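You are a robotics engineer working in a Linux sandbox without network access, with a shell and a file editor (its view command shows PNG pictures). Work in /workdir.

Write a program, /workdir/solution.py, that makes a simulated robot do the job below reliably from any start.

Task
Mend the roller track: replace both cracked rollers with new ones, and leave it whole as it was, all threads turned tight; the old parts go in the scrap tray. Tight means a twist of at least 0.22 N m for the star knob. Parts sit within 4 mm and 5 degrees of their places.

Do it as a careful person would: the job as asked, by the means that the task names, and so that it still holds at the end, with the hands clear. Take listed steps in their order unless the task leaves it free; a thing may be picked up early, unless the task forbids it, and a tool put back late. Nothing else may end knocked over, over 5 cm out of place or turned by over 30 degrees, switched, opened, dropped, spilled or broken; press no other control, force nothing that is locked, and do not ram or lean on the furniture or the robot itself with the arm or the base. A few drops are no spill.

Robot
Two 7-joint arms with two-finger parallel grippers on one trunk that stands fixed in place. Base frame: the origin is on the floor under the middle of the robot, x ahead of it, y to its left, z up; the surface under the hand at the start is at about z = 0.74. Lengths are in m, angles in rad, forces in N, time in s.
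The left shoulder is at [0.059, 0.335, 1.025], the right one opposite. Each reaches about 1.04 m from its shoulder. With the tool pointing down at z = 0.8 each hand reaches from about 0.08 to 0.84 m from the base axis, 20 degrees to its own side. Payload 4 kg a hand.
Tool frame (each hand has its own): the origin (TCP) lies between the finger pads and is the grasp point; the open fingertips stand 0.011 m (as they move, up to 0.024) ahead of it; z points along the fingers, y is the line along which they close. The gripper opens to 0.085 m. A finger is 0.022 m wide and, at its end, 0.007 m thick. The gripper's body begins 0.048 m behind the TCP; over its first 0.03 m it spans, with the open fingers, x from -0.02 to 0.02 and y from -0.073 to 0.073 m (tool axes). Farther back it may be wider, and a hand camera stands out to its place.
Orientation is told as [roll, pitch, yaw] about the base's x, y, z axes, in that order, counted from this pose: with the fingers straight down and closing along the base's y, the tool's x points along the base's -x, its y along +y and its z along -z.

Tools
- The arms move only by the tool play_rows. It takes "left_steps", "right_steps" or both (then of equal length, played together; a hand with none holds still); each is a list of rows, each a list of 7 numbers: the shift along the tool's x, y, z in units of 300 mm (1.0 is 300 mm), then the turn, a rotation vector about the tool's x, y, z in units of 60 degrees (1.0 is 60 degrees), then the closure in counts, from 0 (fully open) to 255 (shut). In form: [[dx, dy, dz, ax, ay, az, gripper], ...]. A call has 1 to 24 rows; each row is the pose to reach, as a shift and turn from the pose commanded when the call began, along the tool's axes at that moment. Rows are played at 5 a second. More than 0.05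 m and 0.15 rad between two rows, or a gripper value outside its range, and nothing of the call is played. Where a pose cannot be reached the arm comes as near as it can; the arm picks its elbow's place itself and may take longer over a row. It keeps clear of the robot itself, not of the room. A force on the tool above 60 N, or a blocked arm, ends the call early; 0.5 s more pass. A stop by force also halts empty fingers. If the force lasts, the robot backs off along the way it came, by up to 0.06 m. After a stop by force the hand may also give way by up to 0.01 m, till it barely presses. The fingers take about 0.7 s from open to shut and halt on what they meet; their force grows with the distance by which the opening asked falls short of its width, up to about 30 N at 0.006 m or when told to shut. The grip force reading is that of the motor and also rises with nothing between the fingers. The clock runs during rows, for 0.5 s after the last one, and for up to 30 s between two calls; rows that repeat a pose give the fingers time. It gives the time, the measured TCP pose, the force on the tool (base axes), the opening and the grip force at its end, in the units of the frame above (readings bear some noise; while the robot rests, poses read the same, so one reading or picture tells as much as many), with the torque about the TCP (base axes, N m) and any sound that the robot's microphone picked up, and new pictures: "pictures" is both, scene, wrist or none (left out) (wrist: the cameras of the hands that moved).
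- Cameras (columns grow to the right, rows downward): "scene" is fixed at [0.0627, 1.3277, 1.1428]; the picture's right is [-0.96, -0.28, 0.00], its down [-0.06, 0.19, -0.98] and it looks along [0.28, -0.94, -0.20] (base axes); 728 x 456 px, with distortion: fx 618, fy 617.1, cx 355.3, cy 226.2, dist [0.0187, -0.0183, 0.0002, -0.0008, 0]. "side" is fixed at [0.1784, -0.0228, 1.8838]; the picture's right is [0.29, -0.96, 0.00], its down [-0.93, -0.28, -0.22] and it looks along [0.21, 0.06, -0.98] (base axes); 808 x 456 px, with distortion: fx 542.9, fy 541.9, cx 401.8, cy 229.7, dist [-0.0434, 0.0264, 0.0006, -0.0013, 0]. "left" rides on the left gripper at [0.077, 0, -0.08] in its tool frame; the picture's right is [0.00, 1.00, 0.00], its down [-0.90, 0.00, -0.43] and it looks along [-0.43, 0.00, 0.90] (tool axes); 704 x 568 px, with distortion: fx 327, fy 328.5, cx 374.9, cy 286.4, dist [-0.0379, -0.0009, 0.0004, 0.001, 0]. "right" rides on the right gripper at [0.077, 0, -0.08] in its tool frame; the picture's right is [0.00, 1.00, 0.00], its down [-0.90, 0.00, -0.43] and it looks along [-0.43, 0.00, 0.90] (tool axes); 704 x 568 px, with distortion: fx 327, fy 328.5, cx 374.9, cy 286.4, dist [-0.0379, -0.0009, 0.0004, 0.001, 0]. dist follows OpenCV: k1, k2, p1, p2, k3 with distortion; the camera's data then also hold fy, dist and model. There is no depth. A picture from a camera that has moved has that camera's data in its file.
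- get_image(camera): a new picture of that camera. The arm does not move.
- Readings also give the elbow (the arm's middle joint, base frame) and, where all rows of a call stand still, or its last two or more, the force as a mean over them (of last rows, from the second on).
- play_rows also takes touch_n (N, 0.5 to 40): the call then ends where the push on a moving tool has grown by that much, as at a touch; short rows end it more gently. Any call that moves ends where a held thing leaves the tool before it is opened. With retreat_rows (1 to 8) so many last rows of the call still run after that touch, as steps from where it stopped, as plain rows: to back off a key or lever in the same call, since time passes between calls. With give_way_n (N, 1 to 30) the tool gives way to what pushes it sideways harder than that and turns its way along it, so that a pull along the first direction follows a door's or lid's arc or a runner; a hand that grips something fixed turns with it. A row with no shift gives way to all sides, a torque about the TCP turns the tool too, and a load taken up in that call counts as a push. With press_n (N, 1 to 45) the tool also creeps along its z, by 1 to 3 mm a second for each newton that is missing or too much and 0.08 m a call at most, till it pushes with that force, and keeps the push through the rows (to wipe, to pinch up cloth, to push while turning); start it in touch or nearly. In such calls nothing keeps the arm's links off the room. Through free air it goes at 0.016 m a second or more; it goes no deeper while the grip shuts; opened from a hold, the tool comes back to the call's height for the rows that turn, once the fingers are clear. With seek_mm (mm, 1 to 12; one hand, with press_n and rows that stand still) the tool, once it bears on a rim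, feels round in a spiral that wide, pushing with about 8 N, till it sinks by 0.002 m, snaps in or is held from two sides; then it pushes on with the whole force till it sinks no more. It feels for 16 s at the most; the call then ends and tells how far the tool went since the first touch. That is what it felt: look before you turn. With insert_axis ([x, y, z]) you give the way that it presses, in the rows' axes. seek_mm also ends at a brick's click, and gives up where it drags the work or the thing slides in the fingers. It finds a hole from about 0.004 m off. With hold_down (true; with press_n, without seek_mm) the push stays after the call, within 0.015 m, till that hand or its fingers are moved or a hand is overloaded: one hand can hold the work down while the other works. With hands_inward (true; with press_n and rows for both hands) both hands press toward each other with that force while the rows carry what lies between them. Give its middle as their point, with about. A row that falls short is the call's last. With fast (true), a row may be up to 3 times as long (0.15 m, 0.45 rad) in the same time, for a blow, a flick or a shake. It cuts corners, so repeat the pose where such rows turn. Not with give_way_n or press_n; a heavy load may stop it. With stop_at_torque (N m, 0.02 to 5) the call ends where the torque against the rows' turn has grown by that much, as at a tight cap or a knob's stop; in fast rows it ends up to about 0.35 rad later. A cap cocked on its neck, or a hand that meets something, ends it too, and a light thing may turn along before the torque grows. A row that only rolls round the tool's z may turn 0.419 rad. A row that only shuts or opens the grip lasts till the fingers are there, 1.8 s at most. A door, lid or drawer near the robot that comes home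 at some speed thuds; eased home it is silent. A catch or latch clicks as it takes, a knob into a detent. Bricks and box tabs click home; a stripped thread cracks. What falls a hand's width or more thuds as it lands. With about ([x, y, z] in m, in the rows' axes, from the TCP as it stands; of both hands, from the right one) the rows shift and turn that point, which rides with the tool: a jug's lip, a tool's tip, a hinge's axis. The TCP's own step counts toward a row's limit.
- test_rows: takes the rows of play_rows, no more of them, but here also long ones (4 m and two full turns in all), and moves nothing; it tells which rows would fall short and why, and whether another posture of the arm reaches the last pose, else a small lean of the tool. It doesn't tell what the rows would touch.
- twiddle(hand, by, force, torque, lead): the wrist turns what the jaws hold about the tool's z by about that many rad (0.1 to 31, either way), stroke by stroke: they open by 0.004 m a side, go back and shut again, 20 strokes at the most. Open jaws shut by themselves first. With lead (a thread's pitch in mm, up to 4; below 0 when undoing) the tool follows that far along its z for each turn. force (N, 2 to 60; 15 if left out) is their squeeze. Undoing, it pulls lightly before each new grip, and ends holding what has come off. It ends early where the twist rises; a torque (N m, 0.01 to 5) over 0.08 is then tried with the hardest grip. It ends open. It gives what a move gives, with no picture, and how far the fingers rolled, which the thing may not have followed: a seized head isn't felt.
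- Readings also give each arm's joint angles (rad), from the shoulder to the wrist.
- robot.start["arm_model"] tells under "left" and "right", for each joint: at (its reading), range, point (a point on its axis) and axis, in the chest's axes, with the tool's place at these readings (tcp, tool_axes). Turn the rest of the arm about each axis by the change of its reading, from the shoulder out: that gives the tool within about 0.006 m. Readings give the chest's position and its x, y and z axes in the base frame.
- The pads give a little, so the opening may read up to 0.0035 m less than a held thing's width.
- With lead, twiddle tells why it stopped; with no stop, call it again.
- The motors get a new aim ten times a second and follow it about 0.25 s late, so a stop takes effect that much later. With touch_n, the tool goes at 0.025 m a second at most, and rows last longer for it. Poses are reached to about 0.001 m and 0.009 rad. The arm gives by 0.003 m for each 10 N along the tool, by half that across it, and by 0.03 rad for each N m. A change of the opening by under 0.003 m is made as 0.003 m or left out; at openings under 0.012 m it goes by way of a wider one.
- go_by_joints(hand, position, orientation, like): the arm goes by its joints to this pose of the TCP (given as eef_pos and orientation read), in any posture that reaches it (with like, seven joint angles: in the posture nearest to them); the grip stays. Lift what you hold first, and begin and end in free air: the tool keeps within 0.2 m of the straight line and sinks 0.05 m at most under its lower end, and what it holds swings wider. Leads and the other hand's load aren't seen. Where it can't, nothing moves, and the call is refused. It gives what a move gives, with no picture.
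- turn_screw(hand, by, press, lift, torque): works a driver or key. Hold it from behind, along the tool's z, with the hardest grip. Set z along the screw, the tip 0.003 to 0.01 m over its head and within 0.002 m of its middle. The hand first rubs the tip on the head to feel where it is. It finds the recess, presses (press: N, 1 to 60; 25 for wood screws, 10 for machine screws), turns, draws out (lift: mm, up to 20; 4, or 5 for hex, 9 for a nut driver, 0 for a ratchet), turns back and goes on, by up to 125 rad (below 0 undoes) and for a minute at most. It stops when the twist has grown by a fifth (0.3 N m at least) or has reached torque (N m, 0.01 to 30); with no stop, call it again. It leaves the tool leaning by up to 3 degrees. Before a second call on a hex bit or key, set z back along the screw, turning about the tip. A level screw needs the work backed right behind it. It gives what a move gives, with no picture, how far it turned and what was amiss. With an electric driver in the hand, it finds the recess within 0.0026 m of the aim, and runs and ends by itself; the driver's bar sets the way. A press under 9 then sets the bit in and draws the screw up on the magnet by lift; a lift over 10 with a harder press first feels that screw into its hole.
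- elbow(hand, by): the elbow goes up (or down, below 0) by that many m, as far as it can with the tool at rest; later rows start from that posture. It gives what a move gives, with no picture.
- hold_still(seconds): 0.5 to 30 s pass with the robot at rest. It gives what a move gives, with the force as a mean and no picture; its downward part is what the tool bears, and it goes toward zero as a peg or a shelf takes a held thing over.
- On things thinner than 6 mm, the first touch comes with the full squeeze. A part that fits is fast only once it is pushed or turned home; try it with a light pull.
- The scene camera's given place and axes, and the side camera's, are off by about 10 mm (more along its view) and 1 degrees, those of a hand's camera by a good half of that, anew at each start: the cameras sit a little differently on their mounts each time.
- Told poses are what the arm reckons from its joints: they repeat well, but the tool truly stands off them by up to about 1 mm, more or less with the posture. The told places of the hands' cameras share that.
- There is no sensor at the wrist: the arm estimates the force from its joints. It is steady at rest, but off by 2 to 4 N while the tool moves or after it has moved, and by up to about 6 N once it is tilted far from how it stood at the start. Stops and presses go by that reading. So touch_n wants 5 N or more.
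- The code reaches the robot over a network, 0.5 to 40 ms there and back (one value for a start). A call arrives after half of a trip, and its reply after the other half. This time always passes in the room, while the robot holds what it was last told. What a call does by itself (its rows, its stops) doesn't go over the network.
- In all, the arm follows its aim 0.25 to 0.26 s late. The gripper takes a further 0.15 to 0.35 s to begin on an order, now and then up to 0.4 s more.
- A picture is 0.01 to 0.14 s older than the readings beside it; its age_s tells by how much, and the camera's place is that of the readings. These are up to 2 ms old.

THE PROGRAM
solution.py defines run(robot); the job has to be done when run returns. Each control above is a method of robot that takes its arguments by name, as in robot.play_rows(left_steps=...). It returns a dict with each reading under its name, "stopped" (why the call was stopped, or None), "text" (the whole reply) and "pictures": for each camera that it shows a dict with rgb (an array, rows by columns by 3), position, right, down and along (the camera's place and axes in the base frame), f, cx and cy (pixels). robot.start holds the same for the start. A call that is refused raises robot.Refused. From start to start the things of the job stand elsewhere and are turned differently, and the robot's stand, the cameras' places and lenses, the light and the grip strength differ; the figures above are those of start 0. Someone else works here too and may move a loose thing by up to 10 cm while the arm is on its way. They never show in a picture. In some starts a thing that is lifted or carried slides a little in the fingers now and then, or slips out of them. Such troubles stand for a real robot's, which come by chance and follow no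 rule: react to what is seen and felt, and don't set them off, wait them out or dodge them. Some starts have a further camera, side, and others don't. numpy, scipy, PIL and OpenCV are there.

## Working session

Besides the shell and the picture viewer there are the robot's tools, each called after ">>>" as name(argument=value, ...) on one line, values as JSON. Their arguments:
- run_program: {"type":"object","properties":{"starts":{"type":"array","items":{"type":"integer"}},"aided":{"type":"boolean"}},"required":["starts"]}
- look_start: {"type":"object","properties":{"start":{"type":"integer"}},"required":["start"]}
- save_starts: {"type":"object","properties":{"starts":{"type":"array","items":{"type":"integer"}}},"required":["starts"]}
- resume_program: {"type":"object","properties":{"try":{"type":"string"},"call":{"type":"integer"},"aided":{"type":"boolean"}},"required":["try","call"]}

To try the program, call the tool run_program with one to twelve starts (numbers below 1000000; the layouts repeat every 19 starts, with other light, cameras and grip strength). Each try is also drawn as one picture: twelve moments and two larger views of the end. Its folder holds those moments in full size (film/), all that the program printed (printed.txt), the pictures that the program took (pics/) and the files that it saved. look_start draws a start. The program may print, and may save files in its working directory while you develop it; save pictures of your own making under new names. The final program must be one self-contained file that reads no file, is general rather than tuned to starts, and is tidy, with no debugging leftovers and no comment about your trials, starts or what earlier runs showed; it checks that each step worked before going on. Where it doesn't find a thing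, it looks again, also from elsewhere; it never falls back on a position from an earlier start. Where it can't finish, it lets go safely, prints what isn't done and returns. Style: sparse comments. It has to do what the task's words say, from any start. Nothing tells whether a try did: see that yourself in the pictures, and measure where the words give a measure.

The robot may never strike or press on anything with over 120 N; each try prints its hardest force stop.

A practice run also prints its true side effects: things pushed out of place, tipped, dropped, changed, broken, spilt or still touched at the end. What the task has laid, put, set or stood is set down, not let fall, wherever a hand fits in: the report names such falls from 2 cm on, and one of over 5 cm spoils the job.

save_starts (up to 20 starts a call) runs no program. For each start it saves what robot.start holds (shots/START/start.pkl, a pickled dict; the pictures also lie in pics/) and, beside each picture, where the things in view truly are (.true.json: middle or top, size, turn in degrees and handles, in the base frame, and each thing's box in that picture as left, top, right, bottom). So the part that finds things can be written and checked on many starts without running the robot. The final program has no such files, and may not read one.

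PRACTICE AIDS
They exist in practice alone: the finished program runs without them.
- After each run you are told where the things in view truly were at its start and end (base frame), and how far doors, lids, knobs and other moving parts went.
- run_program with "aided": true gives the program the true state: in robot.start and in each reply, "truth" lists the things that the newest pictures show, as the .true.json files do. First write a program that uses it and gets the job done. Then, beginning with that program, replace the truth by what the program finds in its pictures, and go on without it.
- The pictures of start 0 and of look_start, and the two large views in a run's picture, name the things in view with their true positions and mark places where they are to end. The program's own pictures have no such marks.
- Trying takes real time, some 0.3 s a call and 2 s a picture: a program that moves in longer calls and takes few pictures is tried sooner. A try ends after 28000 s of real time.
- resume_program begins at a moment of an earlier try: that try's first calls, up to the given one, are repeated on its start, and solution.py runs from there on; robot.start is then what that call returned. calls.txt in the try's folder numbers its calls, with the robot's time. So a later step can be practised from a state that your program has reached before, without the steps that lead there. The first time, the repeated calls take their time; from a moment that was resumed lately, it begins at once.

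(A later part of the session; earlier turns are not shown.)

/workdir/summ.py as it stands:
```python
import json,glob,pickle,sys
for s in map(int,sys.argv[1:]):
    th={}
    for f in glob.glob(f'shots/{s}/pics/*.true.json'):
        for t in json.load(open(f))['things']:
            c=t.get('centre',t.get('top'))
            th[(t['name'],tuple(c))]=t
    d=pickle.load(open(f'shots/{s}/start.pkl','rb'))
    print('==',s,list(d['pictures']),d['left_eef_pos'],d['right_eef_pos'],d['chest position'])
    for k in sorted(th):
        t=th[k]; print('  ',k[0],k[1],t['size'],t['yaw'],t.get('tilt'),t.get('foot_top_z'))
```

View /workdir/pics/m0.png

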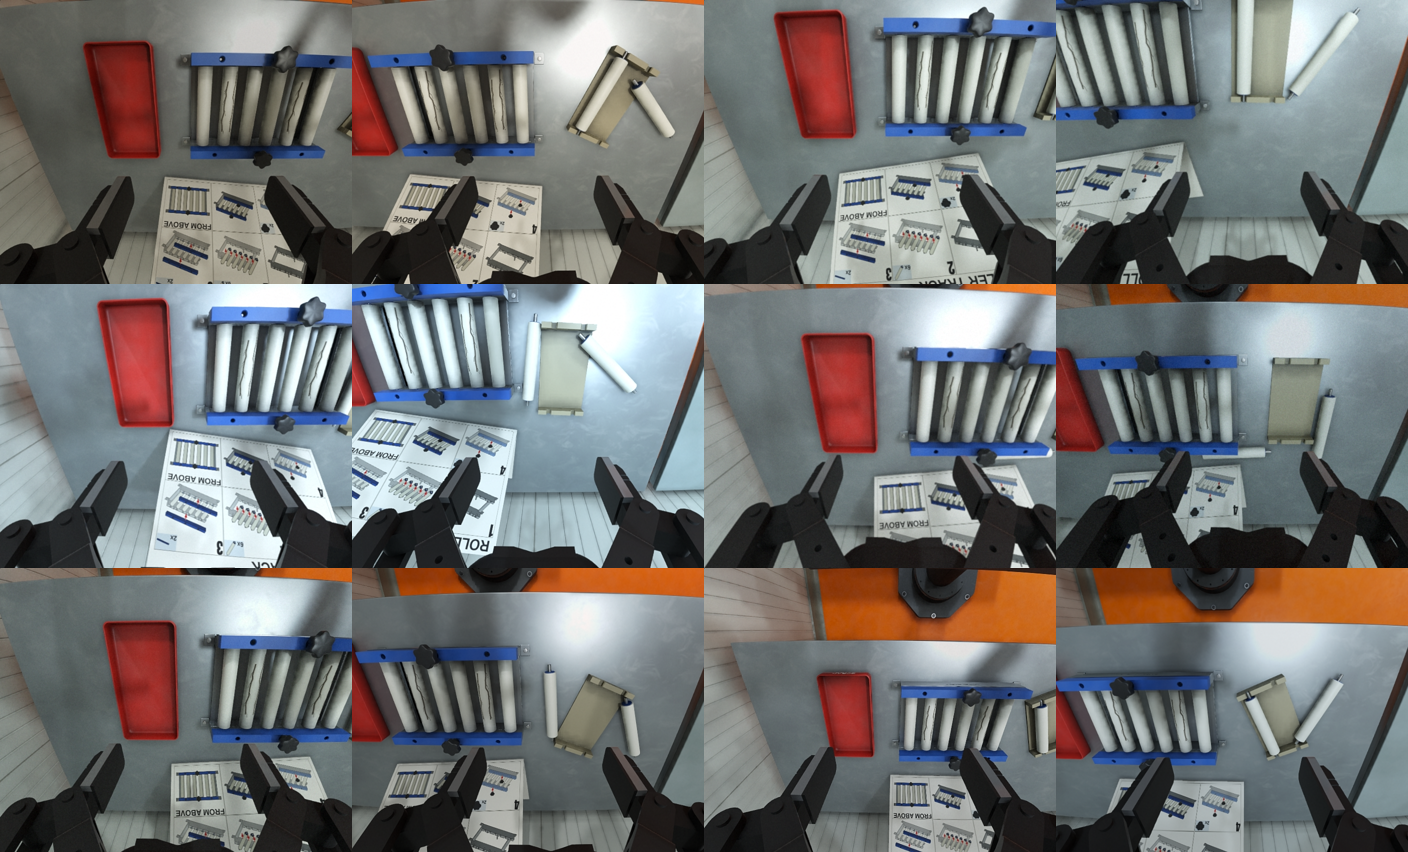

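```bash
cd /workdir; python3 summ.py 0 8 9 10 11 12 13 14 15 16 17 18 | grep -v -e "0.782) " -e "guide rail" -e "track scrap"; python3 summ.py $(seq 0 18) | grep -e cracked -e ==
```

```text
== 0 ['scene', 'right', 'left', 'side'] [0.4356, 0.1468, 1.077] [0.4225, -0.1799, 1.0788] [-0.0001, -0.0001, 1.0247]
   roller (0.426, 0.294, 0.766) [0.029, 0.212, 0.029] -115.0 0 [0.751, 0.781]
   roller (0.462, 0.444, 0.758) [0.029, 0.212, 0.029] 135.0 2 [0.739, 0.776]
   roller cradle (0.44, 0.323, 0.756) [0.12, 0.212, 0.032] -115.0 0 [0.74, 0.772]
   scrap tray (0.445, -0.33, 0.757) [0.14, 0.27, 0.035] -90.0 0 [0.74, 0.775]
   star knob (0.345, -0.02, 0.832) [0.041, 0.036, 0.029] -90.0 0 [0.818, 0.847]
   star knob (0.545, -0.02, 0.832) [0.041, 0.036, 0.029] -90.0 0 [0.818, 0.847]
== 8 ['scene', 'right', 'left', 'side'] [0.4823, 0.3845, 1.0627] [0.372, -0.0594, 1.1307] [-0.0001, -0.0, 1.0247]
   roller (0.476, 0.507, 0.755) [0.029, 0.212, 0.029] 68.0 0 [0.74, 0.769]
   roller (0.521, 0.289, 0.755) [0.029, 0.212, 0.029] 93.0 0 [0.74, 0.769]
   roller cradle (0.474, 0.365, 0.756) [0.12, 0.212, 0.032] -86.0 0 [0.74, 0.772]
   scrap tray (0.495, -0.23, 0.757) [0.14, 0.27, 0.035] -90.0 0 [0.74, 0.775]
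   star knob (0.395, 0.08, 0.832) [0.041, 0.036, 0.029] -90.0 0 [0.818, 0.847]
   star knob (0.595, 0.08, 0.832) [0.041, 0.036, 0.029] -90.0 0 [0.818, 0.847]
== 9 ['scene', 'right', 'left', 'side'] [0.4604, 0.2887, 1.0952] [0.4465, -0.1081, 1.1128] [-0.0001, -0.0001, 1.0247]
   leaflet (0.787, 0.151, 0.873) [0.42, 0.193, 0.265] -90.0 0 [0.74, 1.005]
   roller (0.336, 0.368, 0.76) [0.029, 0.212, 0.029] 172.0 0 [0.745, 0.774]
   roller (0.601, 0.23, 0.755) [0.029, 0.212, 0.029] 12.0 0 [0.74, 0.769]
   roller cradle (0.37, 0.355, 0.756) [0.12, 0.212, 0.032] -94.0 0 [0.74, 0.772]
   scrap tray (0.445, -0.23, 0.757) [0.14, 0.27, 0.035] -90.0 0 [0.74, 0.775]
   star knob (0.345, 0.08, 0.832) [0.041, 0.036, 0.029] -90.0 0 [0.818, 0.847]
   star knob (0.545, 0.08, 0.832) [0.041, 0.036, 0.029] -90.0 0 [0.818, 0.847]
== 10 ['scene', 'right', 'left', 'side'] [0.4458, 0.3108, 1.0739] [0.4409, -0.1304, 1.0978] [-0.0001, 0.0, 1.0246]
   roller (0.441, 0.477, 0.758) [0.029, 0.212, 0.029] 145.0 3 [0.739, 0.777]
   roller (0.457, 0.349, 0.766) [0.029, 0.212, 0.029] -92.0 0 [0.751, 0.781]
   roller cradle (0.458, 0.381, 0.756) [0.12, 0.212, 0.032] -92.0 0 [0.74, 0.772]
   scrap tray (0.495, -0.23, 0.757) [0.14, 0.27, 0.035] -90.0 0 [0.74, 0.775]
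   star knob (0.395, 0.08, 0.832) [0.041, 0.036, 0.029] -90.0 0 [0.818, 0.847]
   star knob (0.595, 0.08, 0.832) [0.041, 0.036, 0.029] -90.0 0 [0.818, 0.847]
== 11 ['scene', 'right', 'left', 'side'] [0.4949, 0.3851, 1.1056] [0.4491, -0.0994, 1.0657] [-0.0, 0.0, 1.0246]
   roller (0.558, 0.507, 0.757) [0.029, 0.212, 0.029] -28.0 2 [0.739, 0.776]
   roller (0.61, 0.277, 0.755) [0.029, 0.212, 0.029] 84.0 165 [0.737, 0.773]
   roller cradle (0.588, 0.391, 0.756) [0.12, 0.212, 0.032] -78.0 0 [0.74, 0.772]
   scrap tray (0.545, -0.23, 0.757) [0.14, 0.27, 0.035] -90.0 0 [0.74, 0.775]
   star knob (0.445, 0.08, 0.832) [0.041, 0.036, 0.029] -90.0 0 [0.818, 0.847]
   star knob (0.645, 0.08, 0.832) [0.041, 0.036, 0.029] -90.0 0 [0.818, 0.847]
== 12 ['scene', 'right', 'left', 'side'] [0.4243, 0.3404, 1.1058] [0.4472, -0.11, 1.1127] [-0.0, -0.0, 1.0248]
   roller (0.477, 0.503, 0.755) [0.029, 0.212, 0.029] -81.0 0 [0.74, 0.769]
   roller (0.544, 0.3, 0.766) [0.029, 0.212, 0.029] -78.0 0 [0.751, 0.781]
   roller cradle (0.537, 0.331, 0.756) [0.12, 0.212, 0.032] -78.0 0 [0.74, 0.772]
   scrap tray (0.495, -0.23, 0.757) [0.14, 0.27, 0.035] -90.0 0 [0.74, 0.775]
   star knob (0.395, 0.08, 0.832) [0.041, 0.036, 0.029] -90.0 0 [0.818, 0.847]
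   star knob (0.595, 0.08, 0.832) [0.041, 0.036, 0.029] -90.0 0 [0.818, 0.847]
== 13 ['scene', 'right', 'left', 'side'] [0.4697, 0.2738, 1.0331] [0.5053, -0.2007, 1.0422] [-0.0002, -0.0001, 1.0246]
   leaflet (0.801, -0.048, 0.873) [0.42, 0.193, 0.265] -88.0 0 [0.74, 1.005]
   roller (0.389, 0.406, 0.755) [0.029, 0.212, 0.029] 58.0 0 [0.74, 0.769]
   roller (0.422, 0.257, 0.766) [0.029, 0.212, 0.029] -93.0 0 [0.751, 0.781]
   roller cradle (0.424, 0.289, 0.756) [0.12, 0.212, 0.032] -93.0 0 [0.74, 0.772]
   scrap tray (0.495, -0.28, 0.757) [0.14, 0.27, 0.035] -90.0 0 [0.74, 0.775]
   star knob (0.395, 0.03, 0.832) [0.041, 0.036, 0.029] -90.0 0 [0.818, 0.847]
   star knob (0.595, 0.03, 0.832) [0.041, 0.036, 0.029] -90.0 0 [0.818, 0.847]
== 14 ['scene', 'right', 'left', 'side'] [0.5095, 0.4482, 1.0309] [0.4478, -0.1039, 1.0544] [-0.0001, -0.0002, 1.025]
   leaflet (0.685, 0.155, 0.873) [0.42, 0.193, 0.265] -85.0 0 [0.74, 1.005]
   roller (0.262, 0.302, 0.755) [0.029, 0.212, 0.029] -78.0 0 [0.74, 0.769]
   roller (0.32, 0.365, 0.766) [0.029, 0.212, 0.029] -87.0 0 [0.751, 0.781]
   roller cradle (0.318, 0.397, 0.756) [0.12, 0.212, 0.032] -87.0 0 [0.74, 0.772]
   scrap tray (0.395, -0.23, 0.757) [0.14, 0.27, 0.035] -90.0 0 [0.74, 0.775]
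   star knob (0.295, 0.08, 0.832) [0.041, 0.036, 0.029] -90.0 0 [0.818, 0.847]
   star knob (0.495, 0.08, 0.832) [0.041, 0.036, 0.029] -90.0 0 [0.818, 0.847]
== 15 ['scene', 'right', 'left', 'side'] [0.4385, 0.1388, 1.1141] [0.4555, -0.2963, 1.0241] [0.0001, -0.0001, 1.0248]
   roller (0.392, 0.306, 0.755) [0.029, 0.212, 0.029] 85.0 0 [0.74, 0.769]
   roller (0.416, 0.173, 0.766) [0.029, 0.212, 0.029] -108.0 0 [0.751, 0.781]
   roller cradle (0.427, 0.203, 0.756) [0.12, 0.212, 0.032] -108.0 0 [0.74, 0.772]
   scrap tray (0.495, -0.38, 0.757) [0.14, 0.27, 0.035] -90.0 0 [0.74, 0.775]
   star knob (0.395, -0.07, 0.832) [0.041, 0.036, 0.029] -90.0 0 [0.818, 0.847]
   star knob (0.595, -0.07, 0.832) [0.041, 0.036, 0.029] -90.0 0 [0.818, 0.847]
== 16 ['scene', 'right', 'left', 'side'] [0.5049, 0.2018, 1.0255] [0.4375, -0.1422, 1.0483] [0.0001, -0.0002, 1.0246]
   roller (0.643, 0.333, 0.76) [0.029, 0.212, 0.029] 8.0 0 [0.745, 0.774]
   roller (0.785, 0.238, 0.755) [0.029, 0.212, 0.029] 179.0 0 [0.74, 0.769]
   roller cradle (0.615, 0.33, 0.756) [0.12, 0.212, 0.032] -88.0 0 [0.74, 0.772]
   scrap tray (0.645, -0.28, 0.757) [0.14, 0.27, 0.035] -90.0 0 [0.74, 0.775]
   star knob (0.545, 0.03, 0.832) [0.041, 0.036, 0.029] -90.0 0 [0.818, 0.847]
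   star knob (0.745, 0.03, 0.832) [0.041, 0.036, 0.029] -90.0 0 [0.818, 0.847]
== 17 ['scene', 'right', 'left', 'side'] [0.4192, 0.188, 1.0786] [0.4135, -0.2014, 1.1217] [0.0002, -0.0001, 1.0249]
   leaflet (0.694, -0.042, 0.873) [0.42, 0.193, 0.265] -88.0 0 [0.74, 1.005]
   roller (0.488, 0.375, 0.76) [0.029, 0.212, 0.029] -51.0 0 [0.745, 0.774]
   roller (0.499, 0.235, 0.758) [0.029, 0.212, 0.029] -99.0 5 [0.738, 0.777]
   roller cradle (0.466, 0.312, 0.756) [0.12, 0.212, 0.032] -77.0 0 [0.74, 0.772]
   scrap tray (0.395, -0.33, 0.757) [0.14, 0.27, 0.035] -90.0 0 [0.74, 0.775]
   star knob (0.295, -0.02, 0.832) [0.041, 0.036, 0.029] -90.0 0 [0.818, 0.847]
   star knob (0.495, -0.02, 0.832) [0.041, 0.036, 0.029] -90.0 0 [0.818, 0.847]
== 18 ['scene', 'right', 'left', 'side'] [0.4047, 0.2199, 1.1064] [0.4548, -0.0672, 1.0941] [-0.0001, -0.0002, 1.0246]
   leaflet (0.719, 0.107, 0.873) [0.42, 0.193, 0.265] -79.0 0 [0.74, 1.005]
   roller (0.432, 0.427, 0.755) [0.029, 0.212, 0.029] 81.0 0 [0.74, 0.769]
   roller (0.46, 0.32, 0.766) [0.029, 0.212, 0.029] -88.0 0 [0.751, 0.781]
   roller cradle (0.461, 0.288, 0.756) [0.12, 0.212, 0.032] -88.0 0 [0.74, 0.772]
   scrap tray (0.395, -0.28, 0.757) [0.14, 0.27, 0.035] -90.0 0 [0.74, 0.775]
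   star knob (0.295, 0.03, 0.832) [0.041, 0.036, 0.029] -90.0 0 [0.818, 0.847]
   star knob (0.495, 0.03, 0.832) [0.041, 0.036, 0.029] -90.0 0 [0.818, 0.847]
== 0 ['scene', 'right', 'left', 'side'] [0.4356, 0.1468, 1.077] [0.4225, -0.1799, 1.0788] [-0.0001, -0.0001, 1.0247]
   cracked roller (0.445, -0.098, 0.782) [0.029, 0.212, 0.029] -90.0 0 [0.767, 0.797]
   cracked roller (0.445, 0.058, 0.782) [0.029, 0.212, 0.029] -90.0 0 [0.767, 0.797]
== 1 ['scene', 'right', 'left', 'side'] [0.4859, 0.2433, 1.0489] [0.4298, -0.1645, 1.0871] [-0.0, -0.0, 1.025]
   cracked roller (0.395, -0.098, 0.782) [0.029, 0.212, 0.029] -90.0 0 [0.767, 0.797]
   cracked roller (0.395, 0.058, 0.782) [0.029, 0.212, 0.029] -90.0 0 [0.767, 0.797]
== 2 ['scene', 'right', 'left', 'side'] [0.4794, 0.2565, 1.0943] [0.4268, -0.1707, 1.0755] [0.0, 0.0001, 1.0249]
   cracked roller (0.395, -0.048, 0.782) [0.029, 0.212, 0.029] -90.0 0 [0.767, 0.797]
   cracked roller (0.395, 0.108, 0.782) [0.029, 0.212, 0.029] -90.0 0 [0.767, 0.797]
== 3 ['scene', 'right', 'left', 'side'] [0.5031, 0.2062, 1.0565] [0.5165, -0.1691, 1.0346] [0.0001, -0.0, 1.0247]
   cracked roller (0.545, -0.048, 0.782) [0.029, 0.212, 0.029] -90.0 0 [0.767, 0.797]
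   cracked roller (0.545, 0.108, 0.782) [0.029, 0.212, 0.029] -90.0 0 [0.767, 0.797]
== 4 ['scene', 'right', 'left', 'side'] [0.4892, 0.2366, 1.0604] [0.5084, -0.1919, 1.0388] [-0.0002, 0.0, 1.0247]
   cracked roller (0.545, -0.048, 0.782) [0.029, 0.212, 0.029] -90.0 0 [0.767, 0.797]
   cracked roller (0.545, 0.108, 0.782) [0.029, 0.212, 0.029] -90.0 0 [0.767, 0.797]
== 5 ['scene', 'right', 'left', 'side'] [0.4334, 0.1548, 1.0627] [0.3885, -0.2469, 1.1152] [-0.0001, 0.0001, 1.0248]
   cracked roller (0.545, -0.148, 0.782) [0.029, 0.212, 0.029] -90.0 0 [0.767, 0.797]
   cracked roller (0.545, 0.008, 0.782) [0.029, 0.212, 0.029] -90.0 0 [0.767, 0.797]
== 6 ['scene', 'right', 'left', 'side'] [0.4182, 0.1907, 1.097] [0.4112, -0.2058, 1.1175] [-0.0, 0.0001, 1.0248]
   cracked roller (0.495, -0.098, 0.782) [0.029, 0.212, 0.029] -90.0 0 [0.767, 0.797]
   cracked roller (0.495, 0.058, 0.782) [0.029, 0.212, 0.029] -90.0 0 [0.767, 0.797]
== 7 ['scene', 'right', 'left', 'side'] [0.4416, 0.1301, 1.1122] [0.4335, -0.1529, 1.0723] [0.0001, -0.0, 1.0251]
   cracked roller (0.395, -0.098, 0.782) [0.029, 0.212, 0.029] -90.0 0 [0.767, 0.797]
   cracked roller (0.395, 0.058, 0.782) [0.029, 0.212, 0.029] -90.0 0 [0.767, 0.797]
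== 8 ['scene', 'right', 'left', 'side'] [0.4823, 0.3845, 1.0627] [0.372, -0.0594, 1.1307] [-0.0001, -0.0, 1.0247]
   cracked roller (0.495, 0.002, 0.782) [0.029, 0.212, 0.029] -90.0 0 [0.767, 0.797]
   cracked roller (0.495, 0.158, 0.782) [0.029, 0.212, 0.029] -90.0 0 [0.767, 0.797]
== 9 ['scene', 'right', 'left', 'side'] [0.4604, 0.2887, 1.0952] [0.4465, -0.1081, 1.1128] [-0.0001, -0.0001, 1.0247]
   cracked roller (0.445, 0.002, 0.782) [0.029, 0.212, 0.029] -90.0 0 [0.767, 0.797]
   cracked roller (0.445, 0.158, 0.782) [0.029, 0.212, 0.029] -90.0 0 [0.767, 0.797]
== 10 ['scene', 'right', 'left', 'side'] [0.4458, 0.3108, 1.0739] [0.4409, -0.1304, 1.0978] [-0.0001, 0.0, 1.0246]
   cracked roller (0.495, 0.002, 0.782) [0.029, 0.212, 0.029] -90.0 0 [0.767, 0.797]
   cracked roller (0.495, 0.158, 0.782) [0.029, 0.212, 0.029] -90.0 0 [0.767, 0.797]
== 11 ['scene', 'right', 'left', 'side'] [0.4949, 0.3851, 1.1056] [0.4491, -0.0994, 1.0657] [-0.0, 0.0, 1.0246]
   cracked roller (0.545, 0.002, 0.782) [0.029, 0.212, 0.029] -90.0 0 [0.767, 0.797]
   cracked roller (0.545, 0.158, 0.782) [0.029, 0.212, 0.029] -90.0 0 [0.767, 0.797]
== 12 ['scene', 'right', 'left', 'side'] [0.4243, 0.3404, 1.1058] [0.4472, -0.11, 1.1127] [-0.0, -0.0, 1.0248]
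   cracked roller (0.495, 0.002, 0.782) [0.029, 0.212, 0.029] -90.0 0 [0.767, 0.797]
   cracked roller (0.495, 0.158, 0.782) [0.029, 0.212, 0.029] -90.0 0 [0.767, 0.797]
== 13 ['scene', 'right', 'left', 'side'] [0.4697, 0.2738, 1.0331] [0.5053, -0.2007, 1.0422] [-0.0002, -0.0001, 1.0246]
   cracked roller (0.495, -0.048, 0.782) [0.029, 0.212, 0.029] -90.0 0 [0.767, 0.797]
   cracked roller (0.495, 0.108, 0.782) [0.029, 0.212, 0.029] -90.0 0 [0.767, 0.797]
== 14 ['scene', 'right', 'left', 'side'] [0.5095, 0.4482, 1.0309] [0.4478, -0.1039, 1.0544] [-0.0001, -0.0002, 1.025]
   cracked roller (0.395, 0.002, 0.782) [0.029, 0.212, 0.029] -90.0 0 [0.767, 0.797]
   cracked roller (0.395, 0.158, 0.782) [0.029, 0.212, 0.029] -90.0 0 [0.767, 0.797]
== 15 ['scene', 'right', 'left', 'side'] [0.4385, 0.1388, 1.1141] [0.4555, -0.2963, 1.0241] [0.0001, -0.0001, 1.0248]
   cracked roller (0.495, -0.148, 0.782) [0.029, 0.212, 0.029] -90.0 0 [0.767, 0.797]
   cracked roller (0.495, 0.008, 0.782) [0.029, 0.212, 0.029] -90.0 0 [0.767, 0.797]
== 16 ['scene', 'right', 'left', 'side'] [0.5049, 0.2018, 1.0255] [0.4375, -0.1422, 1.0483] [0.0001, -0.0002, 1.0246]
   cracked roller (0.645, -0.048, 0.782) [0.029, 0.212, 0.029] -90.0 0 [0.767, 0.797]
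   cracked roller (0.645, 0.108, 0.782) [0.029, 0.212, 0.029] -90.0 0 [0.767, 0.797]
== 17 ['scene', 'right', 'left', 'side'] [0.4192, 0.188, 1.0786] [0.4135, -0.2014, 1.1217] [0.0002, -0.0001, 1.0249]
   cracked roller (0.395, -0.098, 0.782) [0.029, 0.212, 0.029] -90.0 0 [0.767, 0.797]
   cracked roller (0.395, 0.058, 0.782) [0.029, 0.212, 0.029] -90.0 0 [0.767, 0.797]
== 18 ['scene', 'right', 'left', 'side'] [0.4047, 0.2199, 1.1064] [0.4548, -0.0672, 1.0941] [-0.0001, -0.0002, 1.0246]
   cracked roller (0.395, -0.048, 0.782) [0.029, 0.212, 0.029] -90.0 0 [0.767, 0.797]
   cracked roller (0.395, 0.108, 0.782) [0.029, 0.212, 0.029] -90.0 0 [0.767, 0.797]
```

View /workdir/pics/m6.png

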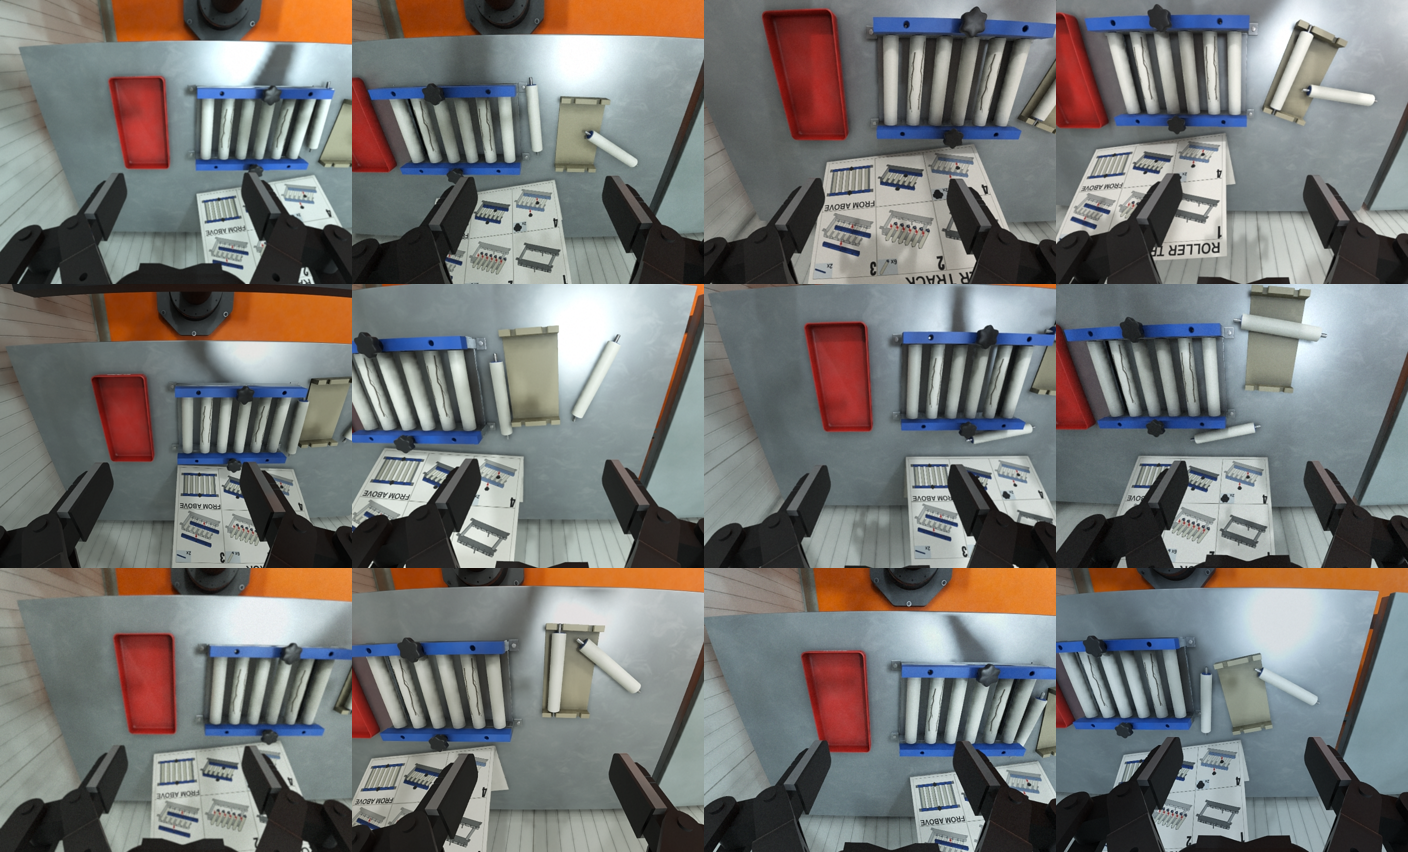

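View /workdir/pics/m12.png

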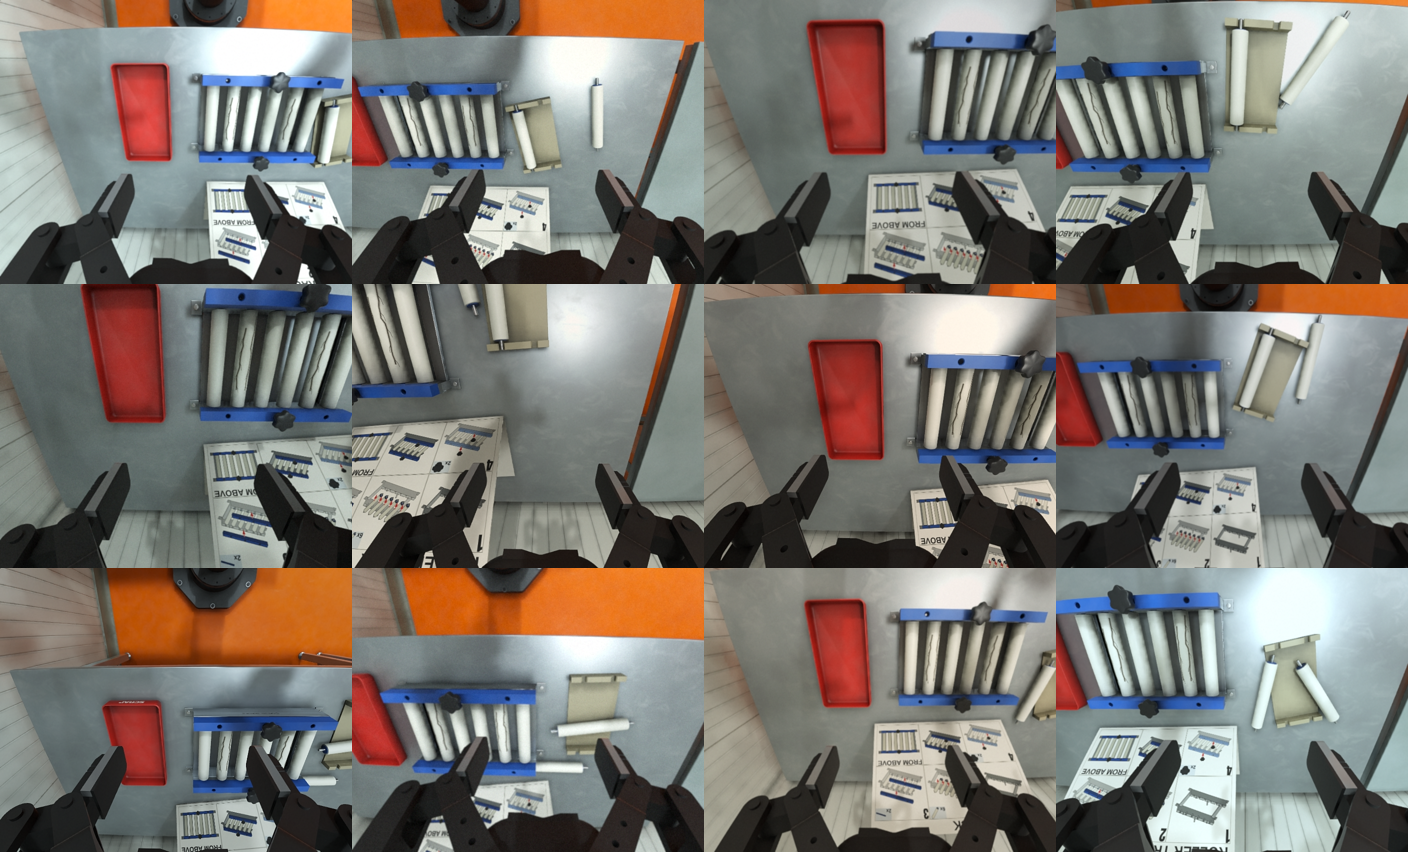

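```bash
cd /workdir; cat > lib0.py <<'E'
import numpy as np, cv2, pickle
from scipy.spatial.transform import Rotation as Rot

R0 = np.diag([-1.0, 1.0, -1.0])

def ori(roll=0.0, pitch=0.0, yaw=0.0):
    return Rot.from_euler('xyz', [roll, pitch, yaw]).as_matrix() @ R0

class Arm:
    def __init__(self, robot, side):
        self.robot, self.side = robot, side
        self.grip = 0
        self.read(robot.start); self.sync()
    def read(self, r):
        self.r = r
        self.p = np.array(r[self.side + '_eef_pos'], float)
        self.R = ori(*r[self.side + '_orientation'])
        self.force = np.array(r[self.side + '_force'], float)
        self.moment = np.array(r[self.side + '_moment'], float)
        self.width = r[self.side + '_gripper_width']
        return r
    def sync(self):
        self.cp, self.cR = self.p.copy(), self.R.copy()
    def row(self, p, R, g):
        d = self.cR.T @ (p - self.cp) / 0.3
        a = Rot.from_matrix(self.cR.T @ R).as_rotvec() / np.radians(60)
        return [*map(float, d), *map(float, a), float(g)]
    def play(self, poses, **kw):
        rows = [self.row(*q) for q in poses]
        r = self.read(self.robot.play_rows(**{self.side + '_steps': rows}, **kw))
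        if r['stopped'] or 'press_n' in kw or 'give_way_n' in kw: self.sync()
        else: self.cp, self.cR = poses[-1][0].copy(), poses[-1][1].copy()
        self.grip = poses[-1][2]
        return r
    def move(self, p=None, R=None, g=None, step=0.04, turn=0.14, hold=0, **kw):
        p = self.cp if p is None else np.array(p, float)
        R = self.cR if R is None else R
        g = self.grip if g is None else g
        p0, Ra = self.cp.copy(), self.cR.copy()
        rv = Rot.from_matrix(Ra.T @ R).as_rotvec()
        n = int(max(1, np.ceil(np.linalg.norm(p - p0) / step), np.ceil(np.linalg.norm(rv) / turn)))
        poses = [(p0 + (p - p0) * k / n, Ra @ Rot.from_rotvec(rv * k / n).as_matrix(), g) for k in range(1, n + 1)]
        poses += [poses[-1]] * hold
        while poses:
            r = self.play(poses[:24], **kw); poses = poses[24:]
            if r['stopped']: break
        return r
    def look(self):
        return self.robot.get_image(camera=self.side)['pictures'][self.side]
E
cat > ex1.py <<'E'

def run(robot):
    L, Rr = Arm(robot, 'left'), Arm(robot, 'right')
    print(robot.start['truth'] if 'truth' in robot.start else None)
    c = np.array([0.445, -0.02])
    Rr.move([0.40, -0.40, 1.08])
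    def shot(a, p, R):
        r = a.move(p, R, hold=1)
        print(r['text']); print('err', a.p - a.cp)
        a.look()
    shot(L, [0.345, -0.02, 0.90], ori())
    shot(L, [0.345, 0.08, 0.87], ori())
    shot(L, [0.345, 0.14, 0.87], ori())
    shot(L, [0.52, 0.08, 0.87], ori())
    shot(L, [0.44, 0.20, 0.87], ori(yaw=-np.pi/2))
    shot(L, [0.36, 0.20, 0.83], ori(yaw=-np.pi/2))
    L.move([0.36,0.20,0.95])
    shot(L, [0.30, 0.05, 0.88], ori(pitch=-0.5))
    shot(L, [0.50, -0.02, 0.97], ori(pitch=-0.8))
    shot(L, [0.44, 0.32, 0.90], ori())
    shot(L, [0.44, 0.32, 1.1], ori(pitch=0.44))
E
cat lib0.py ex1.py > solution.py
```

```text
(no output)
```

>>> run_program(starts=[0], aided=true)

```text
start 0: the program ran to its end; ended at 24 s after 22 calls; force stops 0; side effects: none; picture: runs/002_start0/film.png
truly, at the start (base frame, m): roller middle [0.445, 0.11, 0.782], turned -90.0 degrees; roller middle [0.462, 0.444, 0.758], turned 135.0 degrees; roller middle [0.445, 0.006, 0.782], turned -90.0 degrees; roller middle [0.445, -0.046, 0.782], turned -90.0 degrees; roller middle [0.426, 0.294, 0.766], turned -115.0 degrees; roller middle [0.445, -0.15, 0.782], turned -90.0 degrees; guide rail middle [0.345, -0.02, 0.805], turned -90.0 degrees; guide rail middle [0.545, -0.02, 0.805], turned -90.0 degrees; star knob middle [0.345, -0.02, 0.832], turned -90.0 degrees; star knob middle [0.545, -0.02, 0.832], turned -90.0 degrees; cracked roller middle [0.445, 0.058, 0.782], turned -90.0 degrees; cracked roller middle [0.445, -0.098, 0.782], turned -90.0 degrees; track scrap top [0.445, -0.33, 0.744], turned -90.0 degrees; scrap tray middle [0.445, -0.33, 0.757], turned -90.0 degrees; roller cradle middle [0.44, 0.323, 0.756], turned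 -115.0 degrees
truly, at the end (base frame, m): roller middle [0.445, 0.11, 0.782], turned -90.0 degrees; roller middle [0.462, 0.444, 0.758], turned 135.0 degrees; roller middle [0.445, 0.006, 0.782], turned -90.0 degrees; roller middle [0.445, -0.046, 0.782], turned -90.0 degrees; roller middle [0.426, 0.294, 0.766], turned -115.0 degrees; roller middle [0.445, -0.15, 0.782], turned -90.0 degrees; guide rail middle [0.345, -0.02, 0.805], turned -90.0 degrees; guide rail middle [0.545, -0.02, 0.805], turned -90.0 degrees; star knob middle [0.345, -0.02, 0.832], turned -90.0 degrees; star knob middle [0.545, -0.02, 0.832], turned -90.0 degrees; cracked roller middle [0.445, 0.058, 0.782], turned -90.0 degrees; cracked roller middle [0.445, -0.098, 0.782], turned -90.0 degrees; track scrap top [0.445, -0.33, 0.744], turned -90.0 degrees; scrap tray middle [0.445, -0.33, 0.757], turned -90.0 degrees; roller cradle middle [0.44, 0.323, 0.756], turned -115.0 degrees
 [0.0, 1.0, 0.0], [0.0, 0.0, 1.0]]
err [ 0.0024 -0.0056 -0.0004]
time_s: 19.3
left_eef_pos: [0.5046, -0.0206, 0.9696]
left_orientation: [0.0, -0.801, 0.028]
left_force: [1.5, -0.5, -1.3]
left_moment: [-0.1, 0.1, -0.12]
left_gripper_width: 0.0851
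left_grasp_force: 0.1
left_joint angles: [0.4, 0.675, -0.944, 1.829, 1.518, 1.227, 1.079]
left_elbow: [0.3018, 0.2359, 1.356]
right_eef_pos: [0.3996, -0.4005, 1.0808]
right_orientation: [0.0, -0.002, 0.0]
right_force: [1.1, 0.1, 0.3]
right_moment: [0.09, -0.14, -0.1]
right_gripper_width: 0.0851
right_grasp_force: 0.1
right_joint angles: [-1.199, 0.269, -1.255, 1.628, 0.257, 1.431, 3.06]
right_elbow: [0.089, -0.432, 1.432]
left joints allow a turn about the tool's z of: [1.92, -4.189]
chest position: [-0.0001, -0.0001, 1.0247]
chest axes: [[1.0, 0.0, 0.0], [0.0, 1.0, 0.0], [0.0, 0.0, 1.0]]
err [ 0.0046 -0.0006 -0.0004]
time_s: 21.9
left_eef_pos: [0.4362, 0.3178, 0.8999]
left_orientation: [0.004, -0.002, 0.023]
left_force: [-1.2, -3.6, -0.4]
left_moment: [0.56, -0.22, -0.02]
left_gripper_width: 0.0851
left_grasp_force: 0.1
left_joint angles: [-0.799, 0.789, -1.367, 1.932, 0.855, 1.178, 2.22]
left_elbow: [0.258, 0.5482, 1.326]
right_eef_pos: [0.3996, -0.4004, 1.0807]
right_orientation: [0.002, 0.0, 0.0]
right_force: [0.8, 0.0, 0.5]
right_moment: [0.07, 0.02, -0.06]
right_gripper_width: 0.0851
right_grasp_force: 0.1
right_joint angles: [-1.199, 0.269, -1.255, 1.628, 0.257, 1.431, 3.061]
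right_elbow: [0.089, -0.432, 1.432]
left joints allow a turn about the tool's z of: [1.222, -6.283]
chest position: [-0.0001, -0.0001, 1.0247]
chest axes: [[1.0, 0.0, 0.0], [0.0, 1.0, 0.0], [0.0, 0.0, 1.0]]
err [-3.8e-03 -2.2e-03 -1.0e-04]
time_s: 24.1
left_eef_pos: [0.4356, 0.3174, 1.1006]
left_orientation: [0.005, 0.436, 0.024]
left_force: [-0.2, -0.4, -1.4]
left_moment: [0.09, 0.04, 0.03]
left_gripper_width: 0.0851
left_grasp_force: 0.0
left_joint angles: [-0.513, 0.724, -1.203, 1.127, 0.436, 2.051, 2.55]
left_elbow: [0.2948, 0.473, 1.344]
right_eef_pos: [0.3996, -0.4004, 1.0807]
right_orientation: [0.002, -0.002, 0.0]
right_force: [0.7, 0.8, 0.8]
right_moment: [-0.24, 0.07, 0.04]
right_gripper_width: 0.0851
right_grasp_force: 0.1
right_joint angles: [-1.199, 0.269, -1.255, 1.628, 0.257, 1.431, 3.06]
right_elbow: [0.089, -0.432, 1.432]
left joints allow a turn about the tool's z of: [0.524, -6.283]
chest position: [-0.0001, -0.0001, 1.0247]
chest axes: [[1.0, 0.0, 0.0], [0.0, 1.0, 0.0], [0.0, 0.0, 1.0]]
err [-0.0044 -0.0026  0.0006]
```

```bash
cd /workdir/runs/002_start0; ls . pics; cat calls.txt | cut -c1-200; grep -e err -e left_eef -e left_ori -e "fall" printed.txt | cut -c1-200
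```

```text
.:
calls.txt
film
film.png
pics
printed.txt
solution.py

pics:
000_left.json
000_left.png
000_right.json
000_right.png
000_scene.json
000_scene.png
000_side.json
000_side.png
003_left.json
003_left.png
006_left.json
006_left.png
008_left.json
008_left.png
010_left.json
010_left.png
013_left.json
013_left.png
015_left.json
015_left.png
019_left.json
019_left.png
021_left.json
021_left.png
023_left.json
023_left.png
026_left.json
026_left.png
1 2.0 s play_rows
2 4.1 s play_rows
3 4.1 s get_image
4 5.4 s play_rows
5 5.4 s get_image
6 6.6 s play_rows
7 6.6 s get_image
8 8.3 s play_rows
9 8.3 s get_image
10 11.8 s play_rows
11 11.8 s get_image
12 13.1 s play_rows
13 13.1 s get_image
14 14.2 s play_rows
15 17.3 s play_rows
16 17.3 s get_image
17 19.3 s play_rows
18 19.3 s get_image
19 21.9 s play_rows
20 21.9 s get_image
21 24.1 s play_rows
22 24.1 s get_image
left_eef_pos: [0.3448, -0.02, 0.8998]
left_orientation: [0.002, 0.0, 0.0]
err [-2.00000000e-04 -1.04083409e-17 -2.00000000e-04]
left_eef_pos: [0.3443, 0.0801, 0.8697]
left_orientation: [0.0, 0.0, 0.0]
err [-0.0007  0.0001 -0.0003]
left_eef_pos: [0.3453, 0.1396, 0.8701]
left_orientation: [0.0, 0.0, 0.0]
err [ 3.e-04 -4.e-04  1.e-04]
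left_eef_pos: [0.5201, 0.0799, 0.8699]
left_orientation: [0.002, 0.002, 0.0]
err [ 1.e-04 -1.e-04 -1.e-04]
left_eef_pos: [0.4395, 0.1975, 0.8694]
left_orientation: [0.0, -0.002, -1.546]
err [-0.0005 -0.0025 -0.0006]
left_eef_pos: [0.359, 0.1962, 0.8301]
left_orientation: [0.003, 0.003, -1.546]
err [-1.0e-03 -3.8e-03  1.0e-04]
left_eef_pos: [0.3024, 0.0444, 0.8796]
left_orientation: [0.004, -0.501, 0.023]
err [ 0.0024 -0.0056 -0.0004]
left_eef_pos: [0.5046, -0.0206, 0.9696]
left_orientation: [0.0, -0.801, 0.028]
err [ 0.0046 -0.0006 -0.0004]
left_eef_pos: [0.4362, 0.3178, 0.8999]
left_orientation: [0.004, -0.002, 0.023]
err [-3.8e-03 -2.2e-03 -1.0e-04]
left_eef_pos: [0.4356, 0.3174, 1.1006]
left_orientation: [0.005, 0.436, 0.024]
err [-0.0044 -0.0026  0.0006]
```

View /workdir/runs/002_start0/pics/003_left.png

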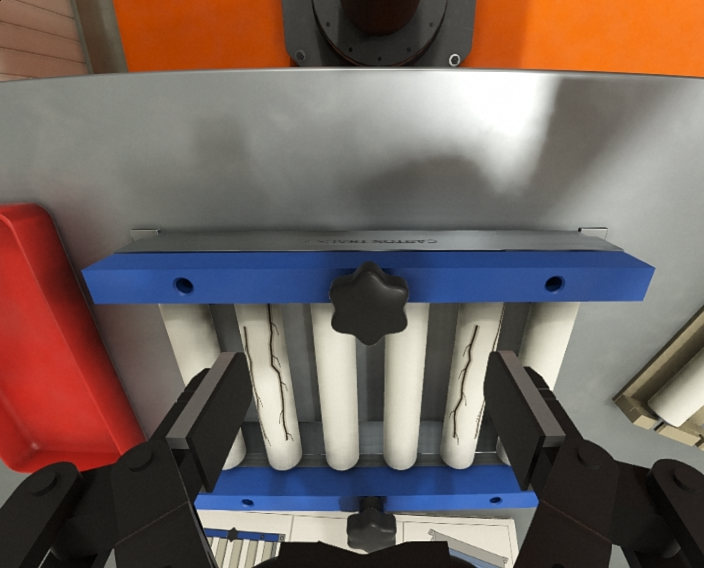

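View /workdir/runs/002_start0/pics/008_left.png

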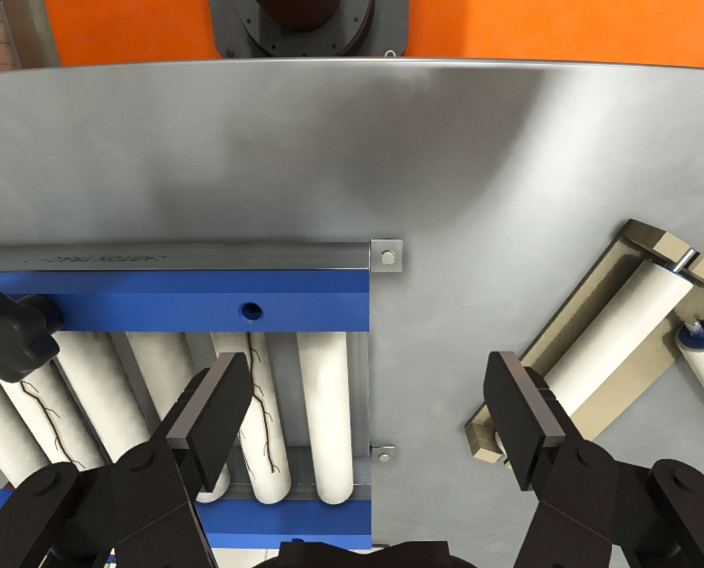

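View /workdir/runs/002_start0/pics/015_left.png

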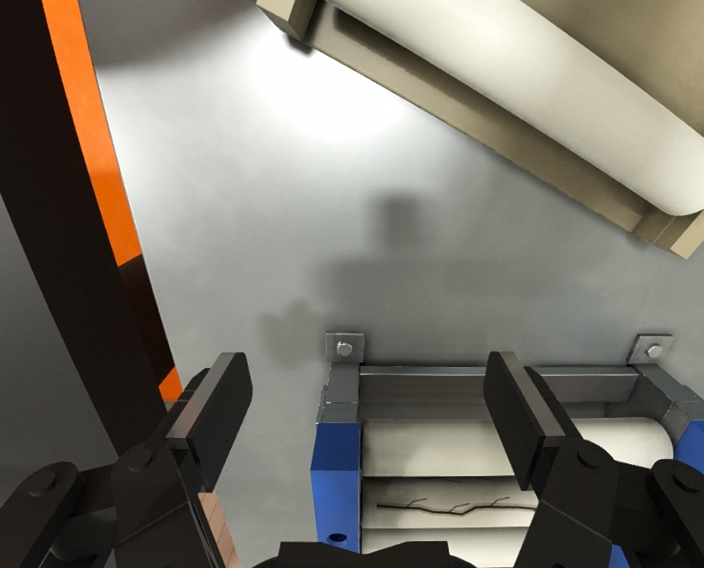

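View /workdir/runs/002_start0/pics/019_left.png

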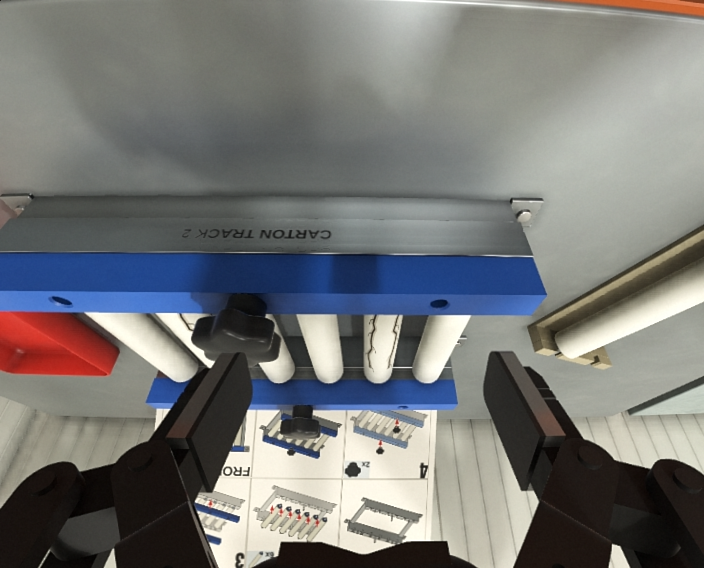

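View /workdir/runs/002_start0/pics/021_left.png

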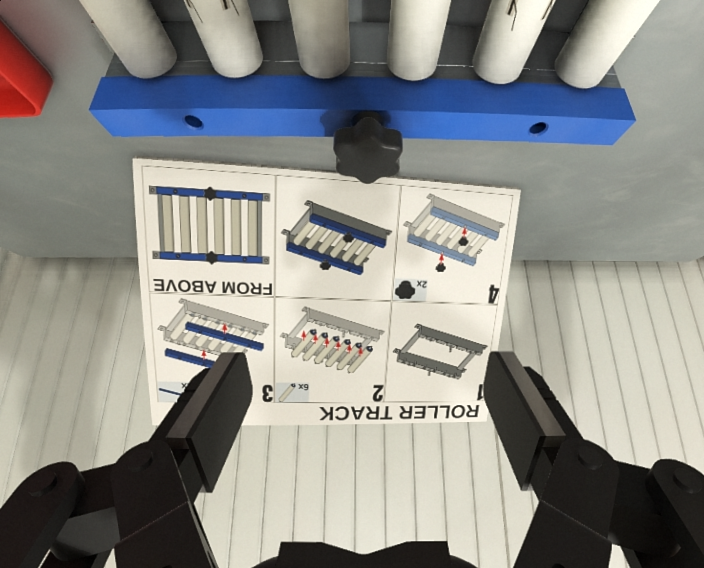

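```bash
cd /workdir/runs/002_start0; sed -n 68,100p printed.txt | cut -c1-400
```

```text
left_force: [-0.9, -0.5, -1.3]
left_moment: [0.05, -0.05, -0.06]
left_gripper_width: 0.0851
left_grasp_force: 0.0
left_joint angles: [0.101, 0.796, -0.712, 1.466, 0.555, 1.091, 2.218]
left_elbow: [0.357, 0.307, 1.322]
right_eef_pos: [0.3996, -0.4005, 1.0807]
right_orientation: [0.002, -0.002, 0.0]
right_force: [1.5, 0.8, 1.0]
right_moment: [0.03, 0.03, -0.07]
right_gripper_width: 0.0851
right_grasp_force: 0.1
right_joint angles: [-1.199, 0.269, -1.255, 1.628, 0.257, 1.431, 3.06]
right_elbow: [0.089, -0.432, 1.432]
left joints allow a turn about the tool's z of: [1.222, -6.283]
chest position: [-0.0001, -0.0001, 1.0247]
chest axes: [[1.0, 0.0, 0.0], [0.0, 1.0, 0.0], [0.0, 0.0, 1.0]]
err [ 1.e-04 -1.e-04 -1.e-04]
time_s: 11.8
left_eef_pos: [0.4395, 0.1975, 0.8694]
left_orientation: [0.0, -0.002, -1.546]
left_force: [-0.1, -0.9, 0.9]
left_moment: [0.28, -0.07, 0.11]
left_gripper_width: 0.0851
left_grasp_force: 0.0
left_joint angles: [-0.312, 1.576, -2.077, 1.897, 1.4, 2.047, 3.063]
left_elbow: [0.456, 0.474, 1.0279]
right_eef_pos: [0.3995, -0.4005, 1.0808]
right_orientation: [0.002, 0.0, 0.0]
right_force: [1.4, 0.4, 0.9]
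right_moment: [0.1, 0.02, -0.04]
right_gripper_width: 0.0851
right_grasp_force: 0.2
```

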